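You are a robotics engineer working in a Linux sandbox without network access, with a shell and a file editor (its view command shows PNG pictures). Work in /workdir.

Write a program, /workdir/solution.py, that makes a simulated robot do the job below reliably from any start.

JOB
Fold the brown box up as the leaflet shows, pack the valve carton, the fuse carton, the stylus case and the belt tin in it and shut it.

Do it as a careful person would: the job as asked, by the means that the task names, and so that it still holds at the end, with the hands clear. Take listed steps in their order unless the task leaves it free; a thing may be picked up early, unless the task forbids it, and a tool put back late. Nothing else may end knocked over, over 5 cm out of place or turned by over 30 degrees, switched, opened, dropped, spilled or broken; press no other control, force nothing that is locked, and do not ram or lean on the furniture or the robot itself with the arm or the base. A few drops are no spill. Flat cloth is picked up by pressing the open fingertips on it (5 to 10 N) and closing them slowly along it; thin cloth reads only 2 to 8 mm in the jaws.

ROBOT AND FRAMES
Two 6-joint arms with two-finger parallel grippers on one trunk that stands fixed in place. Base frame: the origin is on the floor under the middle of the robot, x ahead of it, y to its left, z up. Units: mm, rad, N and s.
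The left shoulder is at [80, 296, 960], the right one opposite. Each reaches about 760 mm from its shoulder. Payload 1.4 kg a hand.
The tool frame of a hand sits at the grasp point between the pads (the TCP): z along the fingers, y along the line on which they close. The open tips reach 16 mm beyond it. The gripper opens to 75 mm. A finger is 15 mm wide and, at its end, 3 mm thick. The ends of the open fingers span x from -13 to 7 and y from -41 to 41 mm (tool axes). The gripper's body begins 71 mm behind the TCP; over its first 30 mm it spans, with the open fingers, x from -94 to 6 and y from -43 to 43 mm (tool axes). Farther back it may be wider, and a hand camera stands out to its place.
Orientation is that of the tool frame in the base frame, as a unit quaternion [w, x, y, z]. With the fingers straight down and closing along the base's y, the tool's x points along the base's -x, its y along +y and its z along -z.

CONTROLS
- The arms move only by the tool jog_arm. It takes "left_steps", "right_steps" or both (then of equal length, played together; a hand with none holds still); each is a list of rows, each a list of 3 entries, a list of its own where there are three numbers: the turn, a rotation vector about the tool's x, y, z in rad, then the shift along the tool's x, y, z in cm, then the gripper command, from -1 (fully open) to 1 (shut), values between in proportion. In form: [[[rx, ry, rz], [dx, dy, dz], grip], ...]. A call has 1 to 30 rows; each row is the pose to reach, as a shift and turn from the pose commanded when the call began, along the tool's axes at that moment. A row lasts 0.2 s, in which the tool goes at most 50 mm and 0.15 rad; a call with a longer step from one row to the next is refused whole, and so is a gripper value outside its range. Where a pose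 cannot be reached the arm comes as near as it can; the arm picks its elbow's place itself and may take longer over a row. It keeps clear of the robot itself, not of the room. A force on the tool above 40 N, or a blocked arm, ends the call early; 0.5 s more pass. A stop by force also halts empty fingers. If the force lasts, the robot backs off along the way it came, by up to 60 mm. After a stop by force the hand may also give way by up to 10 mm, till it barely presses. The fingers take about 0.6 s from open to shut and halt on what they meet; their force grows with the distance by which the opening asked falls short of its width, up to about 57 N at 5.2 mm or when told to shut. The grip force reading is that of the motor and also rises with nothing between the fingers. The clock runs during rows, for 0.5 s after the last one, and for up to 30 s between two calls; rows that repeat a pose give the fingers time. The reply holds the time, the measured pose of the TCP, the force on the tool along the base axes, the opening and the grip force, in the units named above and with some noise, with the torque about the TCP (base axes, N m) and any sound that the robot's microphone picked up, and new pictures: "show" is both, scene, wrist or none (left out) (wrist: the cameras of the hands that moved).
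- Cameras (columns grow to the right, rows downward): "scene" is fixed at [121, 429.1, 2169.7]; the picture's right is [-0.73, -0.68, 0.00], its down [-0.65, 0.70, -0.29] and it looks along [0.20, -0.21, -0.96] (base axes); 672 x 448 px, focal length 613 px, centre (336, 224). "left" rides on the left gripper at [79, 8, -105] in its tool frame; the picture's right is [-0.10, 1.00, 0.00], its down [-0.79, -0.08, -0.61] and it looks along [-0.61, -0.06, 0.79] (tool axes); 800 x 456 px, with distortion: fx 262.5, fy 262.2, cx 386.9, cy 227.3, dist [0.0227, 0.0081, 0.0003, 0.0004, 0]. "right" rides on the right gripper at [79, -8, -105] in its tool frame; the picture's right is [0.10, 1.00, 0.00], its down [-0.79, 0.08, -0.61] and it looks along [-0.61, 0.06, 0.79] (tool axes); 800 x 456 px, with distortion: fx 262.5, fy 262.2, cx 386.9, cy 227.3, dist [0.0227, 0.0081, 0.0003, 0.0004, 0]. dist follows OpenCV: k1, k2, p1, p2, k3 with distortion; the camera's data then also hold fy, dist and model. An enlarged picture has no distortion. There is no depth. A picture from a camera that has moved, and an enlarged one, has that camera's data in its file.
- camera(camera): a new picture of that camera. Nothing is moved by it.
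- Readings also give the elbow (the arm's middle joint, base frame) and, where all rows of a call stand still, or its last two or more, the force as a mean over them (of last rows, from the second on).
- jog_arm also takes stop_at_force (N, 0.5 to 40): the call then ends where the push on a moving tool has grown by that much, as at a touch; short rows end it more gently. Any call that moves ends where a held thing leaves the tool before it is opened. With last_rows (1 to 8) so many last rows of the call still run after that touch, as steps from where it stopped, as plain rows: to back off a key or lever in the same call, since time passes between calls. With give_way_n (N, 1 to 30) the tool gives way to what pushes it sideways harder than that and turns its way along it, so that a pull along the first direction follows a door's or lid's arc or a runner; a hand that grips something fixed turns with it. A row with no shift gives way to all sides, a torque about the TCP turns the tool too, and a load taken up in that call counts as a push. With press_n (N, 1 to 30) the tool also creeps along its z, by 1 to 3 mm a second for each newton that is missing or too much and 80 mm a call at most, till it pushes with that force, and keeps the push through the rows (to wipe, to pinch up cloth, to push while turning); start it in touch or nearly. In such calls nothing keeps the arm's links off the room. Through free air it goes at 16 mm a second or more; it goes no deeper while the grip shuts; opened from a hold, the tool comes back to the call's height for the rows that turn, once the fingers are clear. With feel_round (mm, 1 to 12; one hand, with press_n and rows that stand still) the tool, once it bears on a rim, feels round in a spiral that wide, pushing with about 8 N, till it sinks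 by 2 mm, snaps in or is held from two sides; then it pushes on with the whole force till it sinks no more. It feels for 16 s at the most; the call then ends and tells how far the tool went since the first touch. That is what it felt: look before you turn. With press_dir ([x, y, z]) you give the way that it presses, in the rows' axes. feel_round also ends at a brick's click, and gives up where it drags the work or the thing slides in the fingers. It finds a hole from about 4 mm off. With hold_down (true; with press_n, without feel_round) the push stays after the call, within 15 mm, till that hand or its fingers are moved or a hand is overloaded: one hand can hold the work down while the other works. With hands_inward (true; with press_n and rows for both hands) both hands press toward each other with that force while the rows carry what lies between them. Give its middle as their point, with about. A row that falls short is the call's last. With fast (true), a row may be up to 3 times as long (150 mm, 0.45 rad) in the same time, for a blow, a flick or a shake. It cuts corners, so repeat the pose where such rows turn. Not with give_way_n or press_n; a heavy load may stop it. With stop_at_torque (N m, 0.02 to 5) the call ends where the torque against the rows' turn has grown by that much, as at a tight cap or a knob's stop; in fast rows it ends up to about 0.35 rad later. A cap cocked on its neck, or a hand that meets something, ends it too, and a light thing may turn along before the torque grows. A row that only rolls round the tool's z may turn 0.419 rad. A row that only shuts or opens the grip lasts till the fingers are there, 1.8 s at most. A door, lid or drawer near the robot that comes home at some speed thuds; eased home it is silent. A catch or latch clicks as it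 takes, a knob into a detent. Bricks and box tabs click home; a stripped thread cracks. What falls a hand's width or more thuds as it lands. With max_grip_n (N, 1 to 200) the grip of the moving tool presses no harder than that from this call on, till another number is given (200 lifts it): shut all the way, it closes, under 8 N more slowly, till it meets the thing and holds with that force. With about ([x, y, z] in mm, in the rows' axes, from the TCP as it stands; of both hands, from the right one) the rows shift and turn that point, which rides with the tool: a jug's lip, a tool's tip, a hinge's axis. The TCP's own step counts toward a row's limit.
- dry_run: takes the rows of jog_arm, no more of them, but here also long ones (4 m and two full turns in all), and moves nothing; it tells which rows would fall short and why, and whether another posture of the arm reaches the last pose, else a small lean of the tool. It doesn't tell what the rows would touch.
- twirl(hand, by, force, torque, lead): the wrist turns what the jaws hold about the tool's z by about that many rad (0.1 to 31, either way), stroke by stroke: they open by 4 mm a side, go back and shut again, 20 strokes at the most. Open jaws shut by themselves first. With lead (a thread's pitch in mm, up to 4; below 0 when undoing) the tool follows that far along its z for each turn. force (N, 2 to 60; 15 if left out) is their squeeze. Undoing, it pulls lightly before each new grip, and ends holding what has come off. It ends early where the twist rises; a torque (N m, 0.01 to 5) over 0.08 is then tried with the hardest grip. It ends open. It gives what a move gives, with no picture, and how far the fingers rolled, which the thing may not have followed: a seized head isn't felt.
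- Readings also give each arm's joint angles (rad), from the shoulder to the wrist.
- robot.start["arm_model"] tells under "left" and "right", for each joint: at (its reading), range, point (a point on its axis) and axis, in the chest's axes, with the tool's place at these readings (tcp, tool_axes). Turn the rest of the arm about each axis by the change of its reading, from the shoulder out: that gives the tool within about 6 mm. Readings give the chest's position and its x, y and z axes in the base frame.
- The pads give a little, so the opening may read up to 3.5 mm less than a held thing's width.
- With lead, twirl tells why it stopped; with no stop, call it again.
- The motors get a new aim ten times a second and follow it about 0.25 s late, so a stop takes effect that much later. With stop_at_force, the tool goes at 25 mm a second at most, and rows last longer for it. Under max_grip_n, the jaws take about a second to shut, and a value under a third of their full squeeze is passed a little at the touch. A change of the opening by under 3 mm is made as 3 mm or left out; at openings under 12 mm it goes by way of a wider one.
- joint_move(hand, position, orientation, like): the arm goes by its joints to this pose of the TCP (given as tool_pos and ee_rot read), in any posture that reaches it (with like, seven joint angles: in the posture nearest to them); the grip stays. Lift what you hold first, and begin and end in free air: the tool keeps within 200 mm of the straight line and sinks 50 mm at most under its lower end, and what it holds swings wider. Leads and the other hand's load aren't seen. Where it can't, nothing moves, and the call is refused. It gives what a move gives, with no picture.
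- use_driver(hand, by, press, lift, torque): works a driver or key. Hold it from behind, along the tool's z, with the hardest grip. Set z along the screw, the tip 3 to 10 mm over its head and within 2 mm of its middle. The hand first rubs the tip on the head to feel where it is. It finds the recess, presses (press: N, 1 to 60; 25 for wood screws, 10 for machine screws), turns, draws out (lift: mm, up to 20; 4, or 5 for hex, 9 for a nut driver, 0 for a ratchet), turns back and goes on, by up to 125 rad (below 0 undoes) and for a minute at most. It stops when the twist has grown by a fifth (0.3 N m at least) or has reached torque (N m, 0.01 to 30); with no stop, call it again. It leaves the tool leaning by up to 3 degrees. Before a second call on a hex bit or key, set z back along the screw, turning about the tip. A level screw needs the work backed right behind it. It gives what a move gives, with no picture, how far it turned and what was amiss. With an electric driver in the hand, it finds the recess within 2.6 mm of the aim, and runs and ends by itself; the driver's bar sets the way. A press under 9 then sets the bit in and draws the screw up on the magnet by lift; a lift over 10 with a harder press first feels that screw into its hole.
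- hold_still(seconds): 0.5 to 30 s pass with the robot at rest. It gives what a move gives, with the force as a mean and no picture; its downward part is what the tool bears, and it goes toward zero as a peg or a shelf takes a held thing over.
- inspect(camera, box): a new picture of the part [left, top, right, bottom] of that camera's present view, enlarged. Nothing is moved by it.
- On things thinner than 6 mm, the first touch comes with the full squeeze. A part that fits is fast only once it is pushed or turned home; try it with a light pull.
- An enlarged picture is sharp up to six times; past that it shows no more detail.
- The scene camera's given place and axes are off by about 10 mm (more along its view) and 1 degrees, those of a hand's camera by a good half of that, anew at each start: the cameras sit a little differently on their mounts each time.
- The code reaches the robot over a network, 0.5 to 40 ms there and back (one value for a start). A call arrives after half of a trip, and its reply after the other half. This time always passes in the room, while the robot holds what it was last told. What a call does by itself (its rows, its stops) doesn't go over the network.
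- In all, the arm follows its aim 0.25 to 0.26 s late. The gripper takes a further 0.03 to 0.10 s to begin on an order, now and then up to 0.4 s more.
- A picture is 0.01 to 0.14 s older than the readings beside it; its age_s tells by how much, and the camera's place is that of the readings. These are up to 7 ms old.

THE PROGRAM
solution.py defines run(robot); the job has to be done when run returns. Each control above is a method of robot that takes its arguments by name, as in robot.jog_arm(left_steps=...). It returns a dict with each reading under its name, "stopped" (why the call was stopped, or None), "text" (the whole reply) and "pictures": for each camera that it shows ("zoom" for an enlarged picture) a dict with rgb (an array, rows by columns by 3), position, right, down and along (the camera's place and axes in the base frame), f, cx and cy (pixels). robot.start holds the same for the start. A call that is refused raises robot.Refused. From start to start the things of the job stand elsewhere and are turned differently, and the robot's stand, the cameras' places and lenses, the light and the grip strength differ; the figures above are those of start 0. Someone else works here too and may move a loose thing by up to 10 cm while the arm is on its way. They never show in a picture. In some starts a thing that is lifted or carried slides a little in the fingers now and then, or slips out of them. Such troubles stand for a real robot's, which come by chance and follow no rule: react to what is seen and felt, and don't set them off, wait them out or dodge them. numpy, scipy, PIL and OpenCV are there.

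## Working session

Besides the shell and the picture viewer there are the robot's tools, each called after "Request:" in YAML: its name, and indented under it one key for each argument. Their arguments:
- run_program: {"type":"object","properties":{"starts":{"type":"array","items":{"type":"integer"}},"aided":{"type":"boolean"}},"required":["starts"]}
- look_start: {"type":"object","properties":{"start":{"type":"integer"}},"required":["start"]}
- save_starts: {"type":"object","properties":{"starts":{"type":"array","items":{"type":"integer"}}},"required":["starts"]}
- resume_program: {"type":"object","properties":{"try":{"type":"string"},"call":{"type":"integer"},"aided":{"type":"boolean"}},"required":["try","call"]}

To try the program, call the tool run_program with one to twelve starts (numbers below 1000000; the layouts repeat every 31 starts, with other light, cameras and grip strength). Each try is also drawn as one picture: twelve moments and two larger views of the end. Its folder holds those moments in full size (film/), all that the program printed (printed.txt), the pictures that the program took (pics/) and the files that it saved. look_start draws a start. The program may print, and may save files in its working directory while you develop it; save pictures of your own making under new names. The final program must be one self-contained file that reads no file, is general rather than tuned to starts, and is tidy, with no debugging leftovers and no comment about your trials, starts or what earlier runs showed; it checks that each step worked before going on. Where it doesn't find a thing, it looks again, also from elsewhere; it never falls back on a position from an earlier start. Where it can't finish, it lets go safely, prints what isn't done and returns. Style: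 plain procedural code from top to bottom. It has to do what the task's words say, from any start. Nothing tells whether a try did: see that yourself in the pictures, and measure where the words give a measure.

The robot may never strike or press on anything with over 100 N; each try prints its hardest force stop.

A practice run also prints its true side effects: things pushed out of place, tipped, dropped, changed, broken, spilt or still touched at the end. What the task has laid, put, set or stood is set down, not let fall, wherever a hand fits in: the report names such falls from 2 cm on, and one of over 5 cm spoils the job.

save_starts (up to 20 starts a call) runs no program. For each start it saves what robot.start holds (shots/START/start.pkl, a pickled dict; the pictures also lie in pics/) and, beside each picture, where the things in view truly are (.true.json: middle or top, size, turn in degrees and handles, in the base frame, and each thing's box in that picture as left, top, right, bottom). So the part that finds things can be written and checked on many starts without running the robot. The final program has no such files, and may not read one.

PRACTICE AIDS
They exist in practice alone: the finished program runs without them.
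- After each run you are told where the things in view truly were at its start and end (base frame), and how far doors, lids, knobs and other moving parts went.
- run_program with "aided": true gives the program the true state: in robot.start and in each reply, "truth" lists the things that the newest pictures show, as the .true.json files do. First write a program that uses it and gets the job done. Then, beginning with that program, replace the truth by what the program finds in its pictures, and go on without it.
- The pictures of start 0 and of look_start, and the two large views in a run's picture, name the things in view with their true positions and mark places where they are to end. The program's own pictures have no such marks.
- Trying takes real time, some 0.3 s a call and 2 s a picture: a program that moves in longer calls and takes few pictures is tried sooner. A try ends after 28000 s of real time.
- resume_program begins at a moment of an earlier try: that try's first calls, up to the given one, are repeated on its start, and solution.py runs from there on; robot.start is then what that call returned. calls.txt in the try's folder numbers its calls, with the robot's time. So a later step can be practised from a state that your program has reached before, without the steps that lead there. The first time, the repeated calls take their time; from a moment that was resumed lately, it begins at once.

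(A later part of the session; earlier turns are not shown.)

```bash
cd /workdir && ls && wc -l src/* && cat src/a_kin.py
```

```text
__pycache__
dev
fit0.py
geo.py
mk.sh
mk2.sh
pics
rect0.py
runs
shots
solution.py
src
start0
tools_truth.py
  218 src/a_kin.py
  211 src/b_move.py
  273 src/c_box.py
  231 src/d_survey.py
  193 src/e_plan.py
  400 src/f_fold.py
   64 src/z_run.py
 1590 total
"""Folds a flat mailer box, packs four things in it and shuts it.

Lengths are in mm, forces in N, and angles in degrees except for the arms' joints. The pose of a hand is that of the
middle between its fingertips. The box frame lies on the table under the middle of the box's floor, with +y toward the
lid and +x toward the side called right.
"""
import re
from types import SimpleNamespace

import cv2
import numpy as np
from scipy.optimize import least_squares
from scipy.spatial.transform import Rotation

S = SimpleNamespace()
X, Y, Z = np.eye(3)
ZERO = np.zeros(3)
TABLE = 740.0


class Setback(Exception):
    """A step did not go as meant; the caller lets go, looks again and tries anew."""


# ---------------------------------------------------------------- geometry

def sin(angle):
    return np.sin(np.radians(angle))


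def cos(angle):
    return np.cos(np.radians(angle))


def atan2(y, x):
    return np.degrees(np.arctan2(y, x))


def unit(vector):
    return vector / np.maximum(np.linalg.norm(vector, axis=-1, keepdims=True), 1e-9)


def heading(azimuth):
    return np.array([cos(azimuth), sin(azimuth), 0.0])


def pose(rotation, place=ZERO):
    T = np.eye(4)
    T[:3, :3], T[:3, 3] = rotation, place
    return T


def shift(vector):
    return pose(np.eye(3), vector)


def raised(T, height):
    return shift(Z * height) @ T


def spin(vector):
    return cv2.Rodrigues(np.asarray(vector, float))[0]


def spin_of(rotation):
    return Rotation.from_matrix(rotation).as_rotvec()


def turn(axis, angle, point=ZERO):
    """The motion that turns by angle about the axis through point."""
    R = spin(np.asarray(axis, float) * np.radians(angle))
    return pose(R, point - R @ point)


def inverse(T):
    return pose(T[:3, :3].T, -T[:3, :3].T @ T[:3, 3])


def moved(T, points):
    return np.asarray(points, float) @ T[:3, :3].T + T[:3, 3]


def between(A, B, share):
    R = A[:3, :3] @ spin(share * spin_of(A[:3, :3].T @ B[:3, :3]))
    return pose(R, A[:3, 3] + share * (B[:3, 3] - A[:3, 3]))


def steps_needed(A, B, length, angle=0.12):
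    far = np.linalg.norm(B[:3, 3] - A[:3, 3]) / length
    round_ = np.linalg.norm(spin_of(A[:3, :3].T @ B[:3, :3])) / angle
    return max(1, int(np.ceil(max(far, round_))))


def ramp(count, *ranges):
    """count even steps through each (first, last) pair, without the first values."""
    return list(zip(*[np.linspace(a, b, count + 1)[1:] for a, b in ranges]))


def on_table(x, y, yaw):
    """The pose, or the array of poses, of something that lies flat on the table."""
    T = np.zeros(np.shape(x) + (4, 4))
    T[..., 0, 0] = T[..., 1, 1] = cos(yaw)
    T[..., 1, 0], T[..., 0, 1] = sin(yaw), -sin(yaw)
    T[..., 0, 3], T[..., 1, 3], T[..., 2, 3] = x, y, TABLE
    T[..., 2, 2] = T[..., 3, 3] = 1
    return T


def planar(T):
    return np.array([T[0, 3], T[1, 3], atan2(T[1, 0], T[0, 0])])


def hand_pose(place, camera_side, lean=0.0, toward=0.0):
    """Fingers down at place, the camera at the azimuth camera_side, the hand leaning toward another azimuth."""
    R = turn(heading(toward + 90), lean) @ turn(Z, camera_side) @ turn(X, 180)
    return pose(R[:3, :3], place)


def slanted(T, slant):
    """The hand leaning toward its camera, the lower corner of the fingertips at the height of their former end."""
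    return T @ turn(Y, -slant) @ shift([0, 0, -6 * abs(np.tan(np.radians(slant)))])


# ---------------------------------------------------------------- the arms

HANDS = ('left', 'right')
SIDE = {'left': 1, 'right': -1}
OTHER = {'left': 'right', 'right': 'left'}
SHOULDER = {hand: np.array([60, 300 * SIDE[hand], 960.4]) for hand in HANDS}
UPPER_ARM, FOREARM, FOREARM_BEND, WRIST_LINK = 263.9, 252.2, 0.240, 74.6
WRIST_TO_TIPS = np.array([43.9, 0, 182.0])
TCP_TO_TIPS = shift([0, 0, 16])
JOINTS = [0, 1, 3, 4, 5, 6]
LOWEST = np.array([-2.583, -1.536, 0.035, -1.536, 0.035, -2.059])
HIGHEST = np.array([3.019, 2.059, 3.054, 1.536, 3.107, 2.059])
STIFFNESS = np.array([80, 80, 80, 18, 11, 11.0]) * 1000
FRICTION_LAG = np.radians([0.15, 0.42, 0.42, 0.42, 0.3, 0.22])


def linkage(hand, q):
    """The pose of the fingertips, and a point on the axis and the axis of each joint."""
    side = SIDE[hand]
    swing = spin(-side * q[0] * Z)
    shoulder = SHOULDER[hand] + 20 * swing[:, 0]
    elbow = shoulder + UPPER_ARM * swing @ spin(q[1] * Y)[:, 2]
    wrist = elbow + FOREARM * swing @ spin((q[1] + q[2] - FOREARM_BEND) * Y)[:, 2]
    pitched = swing @ spin((q[1] + q[2] + q[3]) * Y)
    knuckle = wrist + WRIST_LINK * pitched[:, 2]
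    R = pitched @ spin(-side * (q[4] - np.pi / 2) * X) @ spin(-side * q[5] * Z)
    points = np.array([SHOULDER[hand], shoulder, elbow, wrist, knuckle, knuckle])
    axes = np.array([-side * Z, swing[:, 1], swing[:, 1], swing[:, 1], -side * pitched[:, 0], -side * R[:, 2]])
    return pose(R, knuckle + R @ WRIST_TO_TIPS), points, axes


def as_read(hand, q):
    return linkage(hand, q)[0]


def tips_at(hand, q, errors=None):
    """Where the fingertips truly are at these readings; errors holds the joints' offsets and a shift of the whole."""
    errors = S.errors[hand] if errors is None else errors
    return shift(errors[6:9]) @ as_read(hand, q + np.radians(errors[:6]))


def jacobian(hand, q, at):
    """How a point on the hand moves with each joint, a row to a joint."""
    T, points, axes = linkage(hand, q + np.radians(S.errors[hand][:6]))
    return np.cross(axes, moved(T, at) - points)


def solve_arm(hand, T):
    """The joint angles that give a pose or an array of poses, and how far the elbow is stretched (1: straight)."""
    side, R = SIDE[hand], T[..., :3, :3]
    wx, wy, wz = np.moveaxis(T[..., :3, 3] - R @ WRIST_TO_TIPS - SHOULDER[hand], -1, 0)
    swing = np.arctan2(wy, wx)
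    c, s = np.cos(swing)[..., None], np.sin(swing)[..., None]
    out, across, up = c * R[..., 0, :] + s * R[..., 1, :], c * R[..., 1, :] - s * R[..., 0, :], R[..., 2, :]
    pitch = np.arctan2(out[..., 2], up[..., 2]) % (2 * np.pi)
    tilt = -np.arcsin(np.clip(across[..., 2], -1, 1))
    ahead = np.cos(pitch) * out[..., 0] - np.sin(pitch) * up[..., 0]
    along = np.sin(pitch) * out[..., 0] + np.cos(pitch) * up[..., 0]
    roll = np.arctan2(np.cos(tilt) * across[..., 0] + np.sin(tilt) * along, ahead)
    far, high = np.hypot(wx, wy) - 20 - WRIST_LINK * np.sin(pitch), wz - WRIST_LINK * np.cos(pitch)
    stretch = (far ** 2 + high ** 2 - UPPER_ARM ** 2 - FOREARM ** 2) / (2 * UPPER_ARM * FOREARM)
    bend = np.arccos(np.clip(stretch, -1, 1))
    lift = np.arctan2(far, high) - np.arctan2(FOREARM * np.sin(bend), UPPER_ARM + FOREARM * np.cos(bend))
    elbow = bend + FOREARM_BEND
    q = np.stack([-side * swing, lift, elbow, pitch - lift - elbow, np.pi / 2 - side * tilt, -side * roll], -1)
    return q, stretch


def joints_for(hand, T):
    """The readings at which the fingertips truly are at T, and the room left to the nearest limit (below 0: none)."""
    q, stretch = solve_arm(hand, shift(-S.errors[hand][6:9]) @ T)
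    q = q - np.radians(S.errors[hand][:6])
    return q, np.minimum(np.minimum(q - LOWEST, HIGHEST - q).min(-1), 2 * (1 - stretch) - 0.06)


def finger_corners(gap, sign):
    """The hull of one finger in the hand's frame."""
    sections = [(0, -6, 2.3), (-26, -29, 7), (-46, -46, 17), (-70, -88, 32)]
    corners = [(x, sign * (gap / 2 + y), z) for z, back, thick in sections for x in (6, back) for y in (0, thick)]
    return np.array(corners, float)


def block(xs, ys, zs):
    return np.array([(x, y, z) for x in xs for y in ys for z in zs], float)


PALM = block((-95, 8), (-60, 60), (-84, -130))
WRIST = block((-80, -8), (-36, 36), (-130, -260))
CAMERA = block((0, 100), (-28, 28), (-105, -150))


def hand_parts(gap):
    return [finger_corners(gap, 1), finger_corners(gap, -1), PALM, WRIST, CAMERA]
```

```bash
cd /workdir && cat src/b_move.py
```

```text
# ---------------------------------------------------------------- moving

WORLD = np.eye(4)
OPEN = 75.0


def way(T, gap=None, force=ZERO, at=ZERO, rows=1, stride=30):
    """A waypoint: a pose, the opening, the force put on the work and where on the hand it acts, and the pace."""
    return SimpleNamespace(pose=T, gap=gap, force=np.asarray(force, float), at=np.asarray(at, float), rows=rows,
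                           stride=stride)


def ask(control, **arguments):
    try:
        reply = getattr(S.robot, control)(**arguments)
    except S.robot.Refused as refusal:
        raise Setback(f'{control} was refused: {refusal}')
    if 'left_tool_pos' in reply:
        S.reading = reply
    S.heard += str(reply.get('heard', ''))
    return reply


def read_pose(hand):
    rotation = Rotation.from_quat(np.roll(S.reading[hand + '_ee_rot'], -1)).as_matrix()
    return pose(rotation, S.reading[hand + '_tool_pos']) @ TCP_TO_TIPS


def read_joints(hand):
    return solve_arm(hand, read_pose(hand))[0]


def true_pose(hand):
    return tips_at(hand, read_joints(hand))


def opening(hand):
    return S.reading[hand + '_finger_gap']


def squeeze(hand):
    return S.reading[hand + '_gripper_force']


def aim(hand):
    """The pose last aimed at, in the box frame."""
    return inverse(S.box) @ S.aim[hand].pose


def take_over(hand, gap):
    """After a stop, the arm holds the pose that it has got to."""
    S.command[hand], S.joints[hand] = read_pose(hand), read_joints(hand)
    S.aim[hand], S.lag[hand] = way(true_pose(hand), gap), np.zeros(6)


def command_for(hand, T, force, at):
    """The pose to command so that the soft arm, with its offsets and its friction, is at T and pushes with force."""
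    q, room = joints_for(hand, T)
    if room < -0.02:
        raise Setback(f'the {hand} arm does not reach {np.round(T[:3, 3])}')
    S.lag[hand] = np.clip(S.lag[hand] + (q - S.joints[hand]) * FRICTION_LAG / FRICTION_LAG[0], -FRICTION_LAG, FRICTION_LAG)
    S.joints[hand] = q
    bend = jacobian(hand, q, at) @ force / STIFFNESS
    bend *= min(1, 92 / (1e-6 + np.linalg.norm(bend @ jacobian(hand, q, ZERO))))
    return as_read(hand, np.clip(q + S.lag[hand] + bend, LOWEST + 0.003, HIGHEST - 0.003))


def rows_for(hand, waypoints, frame):
    rows = []
    for point in waypoints:
        start = S.aim[hand]
        end = way(frame @ point.pose, start.gap if point.gap is None else point.gap, frame[:3, :3] @ point.force, point.at)
        count = max(point.rows, steps_needed(start.pose, end.pose, point.stride))
        for share in np.arange(1, count + 1) / count:
            target = command_for(hand, between(start.pose, end.pose, share), start.force + share * (end.force - start.force),
                                 start.at + share * (end.at - start.at))
            rows.append((target, start.gap + share * (end.gap - start.gap)))
        S.aim[hand] = end
    return rows


def send(rows, grip):
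    """Sends as many of the rows (a pose and a gap for each hand) as fit in a call; tells how many were carried out."""
    steps, served = {hand: [] for hand in rows[0]}, []
    origin = {hand: TCP_TO_TIPS @ inverse(S.command[hand]) for hand in steps}
    for index, row in enumerate(rows):
        parts = max(steps_needed(S.command[hand], T, 44, 0.14) for hand, (T, _) in row.items())
        if len(served) + parts > 30:
            break
        for hand, (T, gap) in row.items():
            for part in range(1, parts + 1):
                change = origin[hand] @ between(S.command[hand], T, part / parts) @ inverse(TCP_TO_TIPS)
                steps[hand].append([spin_of(change[:3, :3]).tolist(), (change[:3, 3] / 10).tolist(),
                                    float(np.clip(1 - 2 * gap / OPEN, -1, 1))])
            S.command[hand] = T
        served += [index] * parts
    reply = ask('jog_arm', max_grip_n=grip, **{hand + '_steps': own for hand, own in steps.items()})
    trouble = reply['stopped'] or ' '.join(str(text) for key, text in reply.items() if 'out of reach' in key)
    if not trouble:
        return served[-1] + 1
    for hand in HANDS if reply['stopped'] else steps:
        S.command[hand] = read_pose(hand)
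        S.adrift.add(hand)
    row = re.search(r'row (\d+)', trouble)
    if 'left the tool' in trouble and not S.carrying:
        return served[min(int(row[1]), len(served)) - 1 if row else -1]
    for hand in S.adrift:
        take_over(hand, S.aim[hand].gap)
    raise Setback(f'a move ended early: {trouble}')


def play(left=None, right=None, frame=None, grip=200):
    """Takes one hand or both through waypoints, given in the box frame unless another frame is named."""
    frame = S.box if frame is None else frame
    before = dict(S.aim)
    try:
        own = {hand: rows_for(hand, points, frame) for hand, points in zip(HANDS, (left, right)) if points}
    except Setback:
        S.aim = before
        raise
    rows = [{hand: own[hand][min(index, len(own[hand]) - 1)] for hand in own} for index in range(max(map(len, own.values())))]
    for _ in range(len(rows) + 3):
        rows = rows[send(rows, grip):]
        if not rows:
            return
    raise Setback('a move was stopped again and again')


def move(hand, waypoints, **options):
    play(**{hand: waypoints}, **options)


def outward(hand, place):
    """The azimuth from the shoulder to a place."""
    return atan2(place[1] - SHOULDER[hand][1], place[0] - SHOULDER[hand][0])


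def eased(hand, T):
    """The pose T, leaning toward the shoulder or away from it as little as the arm needs to reach it."""
    axis = heading(outward(hand, T[:3, 3]) + 90)
    for lean in (0, -5, 5, -10, 10, -15, 15, -20, 20, -30, 30, -40, -50):
        leaning = turn(axis, lean, T[:3, 3]) @ T
        if joints_for(hand, leaning)[1] > 0.06:
            return leaning
    return T


def at_height(hand, T, height):
    return eased(hand, raised(T, max(0, TABLE + height - T[2, 3])))


def travel(hand, goal, gap=None, height=None, frame=None):
    """Up to a clear height, over to above the goal by the joints, and down to the goal."""
    goal, height = (S.box if frame is None else frame) @ goal, height or clear_height()
    first, last = at_height(hand, S.aim[hand].pose, height), at_height(hand, goal, height)
    q_first, q_last = joints_for(hand, first)[0], joints_for(hand, last)[0]
    count = int(abs(q_last - q_first).max() / 0.3) + 1
    over = [tips_at(hand, q_first + (q_last - q_first) * k / count) for k in range(1, count + 1)]
    path = [way(first)] + [way(at_height(hand, T, height - 5), gap, stride=40) for T in over] + [way(goal), way(goal)]
    move(hand, path, frame=WORLD)


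def rest_pose(hand):
    return hand_pose([250, 370 * SIDE[hand], TABLE + 220], 180)


def anchor(hand, T):
    """Goes to T in free air by an absolute move, after which the pose commanded is known exactly."""
    q = joints_for(hand, T)[0]
    target = as_read(hand, q)
    tcp = target @ inverse(TCP_TO_TIPS)
    ask('joint_move', hand=hand, position=tcp[:3, 3].tolist(), like=np.insert(q, 2, 0).tolist(),
        orientation=np.roll(Rotation.from_matrix(tcp[:3, :3]).as_quat(), 1).tolist())
    S.command[hand], S.joints[hand], S.aim[hand] = target, q, way(T, S.aim[hand].gap)
    S.lag[hand] = np.zeros(6)
    S.adrift.discard(hand)


def park(hand):
    if np.linalg.norm(S.aim[hand].pose[:3, 3] - rest_pose(hand)[:3, 3]) > 20:
        travel(hand, rest_pose(hand), OPEN, max(130, clear_height()), WORLD)
    if hand in S.adrift:
        anchor(hand, rest_pose(hand))


def set_jaws(hand, gap, rows=3):
    move(hand, [way(aim(hand), gap), way(aim(hand), rows=rows)])


def clamp(hand, least, most, what):
    """Shuts the jaws hard, and makes sure that they hold something of a thickness between least and most."""
    set_jaws(hand, 0)
    if squeeze(hand) < 20:
        set_jaws(hand, opening(hand) + 10, 2)
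        set_jaws(hand, 0, 5)
    if not least <= opening(hand) <= most or squeeze(hand) < 20:
        raise Setback(f'the {hand} hand did not get hold of the {what}')


def let_go(hand, gap):
    set_jaws(hand, gap, 2)
    if opening(hand) < gap - 5:
        set_jaws(hand, gap + 5, 6)
    if opening(hand) < gap - 5:
        raise Setback(f'the {hand} hand did not open')


def backed_out(T, length):
    return T @ shift([0, 0, -length])
```

```bash
cd /workdir && cat src/c_box.py
```

```text
# ---------------------------------------------------------------- the box and how it is seen

HALF_CARD = 1.4


def mirrored(outline):
    return [(-x, y) for x, y in reversed(outline)]


def whole(half):
    return half + mirrored(half)


def panel_table():
    """For each panel: its parent, a point on its crease, the azimuth at which it lies from there, its outline."""
    panels = {
        'floor': (None, (0, 0), 0, whole([(96.5, -69), (96.5, 69)])),
        'front wall': ('floor', (0, -69), -90, whole([(97.6, -117), (97.6, -69)])),
        'wall top': ('front wall', (0, -117), -90, whole([(93.4, -124), (93.4, -117)])),
        'inner wall': ('wall top', (0, -124), -90,
                       whole([(35.6, -168), (37.5, -171), (68.3, -171), (70.3, -168), (90.5, -168), (93, -124)])),
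        'back wall': ('floor', (0, 69), 90, whole([(96.7, 69), (96.7, 117)])),
        'lid': ('back wall', (0, 117), 90, whole([(92.8, 117), (92.8, 246)])),
        'lid flap': ('lid', (0, 246), 90, whole([(87.9, 246), (76.3, 285.6)])),
    }
    side = [(96.5, -65.8), (144.5, -65.8), (144.5, 65.8), (96.5, 65.8)]
    back_ear = [(99.8, 65.8), (142.6, 65.8), (142.7, 100.8), (133, 120.6), (99.8, 120.6)]
    front_ear = [(99.6, -124.5), (132.3, -124.5), (142.2, -104.9), (142.3, -65.8), (99.6, -65.8)]
    wing = [(92.2, 122.7), (100.5, 124.8), (108.6, 130.1), (116.4, 138.7), (125, 151.4), (132.8, 167.2), (133, 223),
            (92.2, 239.2)]
    for name, sign in (('left', -1), ('right', 1)):
        flip = mirrored if sign < 0 else list
        panels[name + ' side'] = ('floor', (96.5 * sign, 0), 90 - 90 * sign, flip(side))
        panels[name + ' back ear'] = (name + ' side', (120 * sign, 65.8), 90, flip(back_ear))
        panels[name + ' front ear'] = (name + ' side', (120 * sign, -65.8), -90, flip(front_ear))
        panels[name + ' lid wing'] = ('lid', (92.2 * sign, 192), 90 - 90 * sign, flip(wing))
    return {name: SimpleNamespace(parent=parent, crease=np.r_[crease, HALF_CARD], out=out,
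                                  axis=np.cross(heading(out), Z), outline=np.array(outline, float))
            for name, (parent, crease, out, outline) in panels.items()}


PANELS = panel_table()
NAMES = list(PANELS)


def lineage(name):
    return [] if name == 'floor' else [name] + lineage(PANELS[name].parent)


def edge_table():
    """Points along all outlines of the flat blank, each with its panel, its way, and the crease that it lies on."""
    rows = []
    for index, (name, panel) in enumerate(PANELS.items()):
        creases = [name] * (name != 'floor') + [other for other in NAMES if PANELS[other].parent == name]
        for a, b in zip(panel.outline, np.roll(panel.outline, -1, 0)):
            length = np.linalg.norm(b - a)
            count = int((length - 2) / 4.5) if length > 7.5 else 0
            for share in (np.arange(count) + 0.5) / max(count, 1):
                point, way = np.r_[a + share * (b - a), HALF_CARD], np.r_[(b - a) / length, 0]
                on = [other for other in creases if abs(way @ PANELS[other].axis) > 0.99
                      and abs((point - PANELS[other].crease) @ heading(PANELS[other].out)) < 1]
                rows.append((index, point, way, NAMES.index(on[0]) if on else 0))
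    panel, point, way, crease = (np.array(column) for column in zip(*rows))
    return SimpleNamespace(panel=panel, point=point, way=way, crease=crease)


def border_table():
    """For each panel, the lines that bound it as rows of (a, b, c), with a x + b y + c above 0 inside."""
    table = np.zeros((len(NAMES), 8, 3)) + [0, 0, 99]
    for index, panel in enumerate(PANELS.values()):
        hull = cv2.convexHull(panel.outline.astype('f4'))[:, 0].astype(float)
        inward = unit((np.roll(hull, -1, 0) - hull)[:, ::-1] * [-1, 1])
        table[index, :len(hull)] = np.c_[inward, -(inward * hull).sum(1)]
    return table


EDGES, BORDERS = edge_table(), border_table()
CARRIES = np.array([[name in lineage(other) for other in NAMES] for name in NAMES])


def panel_frames(angles):
    """Where each panel of the flat blank gets to at these crease angles, in the box frame."""
    frames = {'floor': np.eye(4)}
    for name in NAMES[1:]:
        panel = PANELS[name]
        frames[name] = frames[panel.parent] @ turn(panel.axis, angles[name], panel.crease)
    return np.array(list(frames.values()))


def rays_meet_card(frames, eye, points, own):
    """Whether the sight line to each point meets another panel before the point, and whether behind it."""
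    R, place = frames[:, :3, :3], frames[:, :3, 3]
    start = np.einsum('pji,pj->pi', R, eye - place)
    ray = (points - eye) @ R
    rise = np.where(abs(ray[..., 2]) < 1e-6, 1e-6, ray[..., 2])
    share = (HALF_CARD - start[:, None, 2]) / rise
    hit = start[:, None, :2] + share[..., None] * ray[..., :2]
    inside = (hit @ BORDERS[:, :, :2].transpose(0, 2, 1) + BORDERS[:, None, :, 2]).min(2)
    inside[own, np.arange(len(own))] = -99
    beyond = (share - 1) * abs(rise)
    return ((inside > -1) & (share > 0) & (beyond < -2)).any(0), ((inside > -2.5) & (beyond >= -2)).any(0)


def visible_edges(angles, eye, part=None):
    """The edge points that show from eye, in the box frame; clear tells those with no card behind them."""
    frames = panel_frames(angles)
    fold = np.array([90] + [angles[name] for name in NAMES[1:]])[EDGES.crease]
    pick = (fold > 25) & (CARRIES[NAMES.index(part)][EDGES.panel] if part else True)
    panel, on_crease, fold = EDGES.panel[pick], EDGES.crease[pick] > 0, fold[pick]
    R = frames[panel, :3, :3]
    point = np.einsum('nij,nj->ni', R, EDGES.point[pick]) + frames[panel, :3, 3]
    way, face = np.einsum('nij,nj->ni', R, EDGES.way[pick]), R[:, :, 2]
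    outward, sight = np.cross(way, face), unit(eye - point)
    facing, cut_shows = (sight * face).sum(1), (sight * outward).sum(1) > 0
    inner = on_crease & (facing > 0)
    layer = np.where(inner, 1, np.sign(facing) * np.where(cut_shows, -1, 1))
    away = outward * np.maximum(abs(facing), 0.05)[:, None] + face * (0.1 * layer)[:, None]
    point = point + HALF_CARD * (face * layer[:, None] - outward * (inner * np.minimum(fold / 90, 2))[:, None])
    hidden, backed = rays_meet_card(frames, eye, point, panel)
    keep = ~hidden & (point[:, 2] > -1)
    return SimpleNamespace(point=point[keep], way=way[keep], away=away[keep], panel=panel[keep], frames=frames,
                           clear=(~backed & ~inner)[keep], crease=on_crease[keep])


def project(view, points):
    """The pixels of points given in the camera's frame; points out of its field land outside the picture."""
    depth = np.maximum(points[..., 2], 1.0)
    x, y = np.clip(points[..., 0] / depth, -3, 3), np.clip(points[..., 1] / depth, -3, 3)
    k1, k2, p1, p2, k3 = view.dist
    r = np.minimum(x * x + y * y, 4)
    grow = 1 + r * (k1 + r * (k2 + r * k3))
    x, y = x * grow + 2 * p1 * x * y + p2 * (r + 2 * x * x), y * grow + p1 * (r + 2 * y * y) + 2 * p2 * x * y
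    return np.stack([x, y], -1) * view.focal + view.centre


def lookup(image, pixels):
    """The image's values at the nearest pixels, and 0 outside it."""
    column, row = np.rint(pixels[..., 0]).astype(int), np.rint(pixels[..., 1]).astype(int)
    inside = (column >= 0) & (column < image.shape[1]) & (row >= 0) & (row < image.shape[0])
    values = image[np.where(inside, row, 0), np.where(inside, column, 0)]
    return values * inside.reshape(inside.shape + (1,) * (image.ndim - 2))


def make_view(picture, hand, camera, hands):
    """A picture with its camera's true pose and the mask of where no hand is; hands holds their poses and gaps."""
    rgb = picture['rgb'].astype('f4')
    view = SimpleNamespace(rgb=rgb, hand=hand, pose=camera, dist=picture.get('dist', np.zeros(5)), slopes={},
                           focal=np.array([picture['f'], picture.get('fy', picture['f'])]),
                           centre=np.array([picture['cx'], picture['cy']]) - 0.5)
    view.shades = np.dstack([rgb[..., 0] - 1.15 * rgb[..., 2], rgb.mean(2)])
    covered = np.zeros(rgb.shape[:2], 'u1')
    for name, (T, gap) in hands.items():
        parts = hand_parts(gap)[:3 if name == hand else 5]
        for corners in parts:
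            points = moved(inverse(camera) @ T, corners)
            if points[:, 2].max() > 30:
                cv2.fillConvexPoly(covered, cv2.convexHull(np.rint(project(view, points)).astype('i4')), 1)
    covered[:2], covered[-2:], covered[:, :2], covered[:, -2:] = 1, 1, 1, 1
    view.room = cv2.distanceTransform(1 - covered, cv2.DIST_L2, 3)
    return view


def slopes(view, blur):
    """The gradients of brownness and of brightness, each against the brightness round it, and the free mask."""
    if blur not in view.slopes:
        soft = cv2.GaussianBlur(view.shades, (0, 0), blur)
        down, right = np.gradient(soft, axis=(0, 1))
        scale = 2.5 * blur / (soft[..., 1:] + 15)
        free = (view.room > 4 + blur)[..., None]
        view.slopes[blur] = (np.dstack([right * scale, down * scale]) * free).astype('f4')
    return view.slopes[blur]


def image_edges(view, seen, edges):
    """Pixels, unit normals and lengths of the edge points; seen is the box's pose in the camera, or several."""
    R, place = np.swapaxes(seen[..., :3, :3], -1, -2), seen[..., None, :3, 3]
    pixels = project(view, edges.point @ R + place)
    along = project(view, (edges.point + edges.way) @ R + place) - pixels
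    normal = unit(along[..., ::-1] * [1, -1])
    outward = project(view, (edges.point + edges.away) @ R + place) - pixels
    return pixels, normal * np.sign((normal * outward).sum(-1, keepdims=True)), np.linalg.norm(along, axis=-1)


def edge_score(view, seen, edges, blur):
    """How well the picture bears these edges out."""
    pixels, normal, length = image_edges(view, seen, edges)
    slope = lookup(slopes(view, blur), pixels)
    across = slope[..., :2] * normal[..., :1] + slope[..., 2:] * normal[..., 1:]
    along = slope[..., :2] * normal[..., 1:] - slope[..., 2:] * normal[..., :1]
    outline = np.tanh(-across[..., 0] / 0.25) - np.tanh(abs(along[..., 0]) / 0.25)
    shading = np.tanh(abs(across[..., 1]) / 0.2) - np.tanh(abs(along[..., 1]) / 0.2)
    score = np.where(edges.clear, 0.8 * outline + 0.3 * shading, np.where(edges.crease, 0.25, 0.6) * shading)
    return ((score - 0.15 * slope.any(-1)) * np.minimum(length, 1.0)).sum(-1)


def search_pose(view, box, angles, reach, swing, step):
    """The best pose on a grid round box, reach wide to all sides and turned by up to swing."""
    edges = visible_edges(angles, moved(inverse(box), view.pose[:3, 3]))
    sparse = slice(None, None, 3 if step > 5 else 2)
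    edges = SimpleNamespace(**{key: value[sparse] for key, value in vars(edges).items()})
    x, y, yaw = planar(box)
    far = np.linalg.norm(view.pose[:3, 3] - box[:3, 3])
    blur = float(np.clip(np.round(0.7 * step * view.focal[0] / far), 2, 6))
    dx, dy = np.mgrid[-reach:reach + 1:step, -reach:reach + 1:step].reshape(2, -1)
    best = (-np.inf, box)
    for twist in np.arange(-swing, swing + 0.1, step / 2):
        boxes = on_table(x + dx, y + dy, yaw + twist)
        score = edge_score(view, inverse(view.pose) @ boxes, edges, blur)
        if score.max() > best[0]:
            best = (score.max(), boxes[score.argmax()])
    return best[1]


def search_angle(view, box, angles, name, low, high):
    seen, eye = inverse(view.pose) @ box, moved(inverse(box), view.pose[:3, 3])
    tries = np.arange(low, high + 0.1, 2.5)
    scores = [edge_score(view, seen, visible_edges({**angles, name: angle}, eye, name), 1.5) for angle in tries]
    return tries[np.argmax(scores)]


def nearest_edges(view, pixels, normal, clear, radius):
    """For each pixel, how far along its normal the picture's edge lies, whether there is one, and whether it shows."""
    offsets = np.arange(-radius - 1, radius + 1.1, 0.5)
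    grid = (pixels[:, None] + normal[:, None] * offsets[:, None]).astype('f4')
    soft = cv2.GaussianBlur(view.shades, (0, 0), max(0.7, radius / 10))
    profile = cv2.remap(soft, grid[..., 0], grid[..., 1], cv2.INTER_LINEAR, borderMode=cv2.BORDER_REPLICATE)
    fall = (profile[:, :-2] - profile[:, 2:]) / (profile[..., 1].mean(1) + 15)[:, None, None] * max(1, radius / 8)
    strength = np.where(clear[:, None], fall[..., 0] + 0.25 * abs(fall[..., 1]), abs(fall[..., 1]))
    strength = strength * (lookup(view.room, grid)[:, 1:-1] > 3)
    offsets, rows = offsets[1:-1], np.arange(len(pixels))
    peak = np.clip((strength * (1 - 0.5 * (offsets / radius) ** 2)).argmax(1), 1, len(offsets) - 2)
    before, top, after = (strength[rows, peak + k] for k in (-1, 0, 1))
    offset = offsets[peak] + np.clip(0.25 * (before - after) / np.minimum(before - 2 * top + after, -1e-6), -0.5, 0.5)
    shows = lookup(view.room, pixels) > 6
    return offset, shows & (top > np.where(clear, 0.04, 0.025)) & (top >= np.maximum(before, after)), shows


def fit_box(view, box, angles, slack, pose_slack, radii):
    """Draws the box's pose and the angles named in slack to the picture's edges; the slacks say how far they may go."""
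    names, angles, eye = list(slack), dict(angles), view.pose[:3, 3]
    prior = 1 / np.r_[pose_slack, [slack[name] for name in names]] ** 2
    gone = np.zeros(len(prior))
    for radius in radii:
        seen = inverse(view.pose) @ box
        edges = visible_edges(angles, moved(inverse(box), eye))
        pixels, normal, length = image_edges(view, seen, edges)
        offset, found, shows = nearest_edges(view, pixels, normal, edges.clear, radius)
        motions = [np.broadcast_to(axis, edges.point.shape) for axis in (X, Y, Z)]
        motions += [np.cross(np.radians(axis), edges.point) for axis in (X, Y, Z)]
        for name in names:
            index, panel = NAMES.index(name), PANELS[name]
            frame = edges.frames[index]
            swing = np.cross(np.radians(frame[:3, :3] @ panel.axis), edges.point - moved(frame, panel.crease))
            motions.append(swing * CARRIES[index][edges.panel][:, None])
        nudged = project(view, moved(seen, edges.point + 0.01 * np.array(motions)))
        rates = ((nudged - pixels) * normal).sum(-1).T / 0.01
        trust = found * np.minimum(length, 1) * np.where(edges.clear, 1, np.where(edges.crease, 0.1, 0.3))
        change = np.zeros(len(prior))
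        for scale in (radius, radius / 2, radius / 3, radius / 4):
            weight = trust / (1 + ((offset - rates @ change) / scale) ** 2) ** 2 / max(1, radius / 4) ** 2
            known = rates.T @ (rates * weight[:, None])
            change = np.linalg.solve(known + np.diag(prior), rates.T @ (weight * offset) - prior * gone)
        gone += change
        box = box @ pose(spin(np.radians(change[3:6])), change[:3])
        for name, step in zip(names, change[6:]):
            angles[name] += step
    agrees, counts = found & (abs(offset - rates @ change) < 1.3), shows & edges.clear
    doubt = np.sqrt(np.diag(np.linalg.inv(known + np.diag(prior))))
    return SimpleNamespace(box=box, angles=angles, known=known[:6, :6], doubt=dict(zip(names, doubt[6:])),
                           place_doubt=doubt[[0, 1, 5]].max(), support=(agrees & counts).sum(),
                           match=(agrees & counts).sum() / max(counts.sum(), 1))
```

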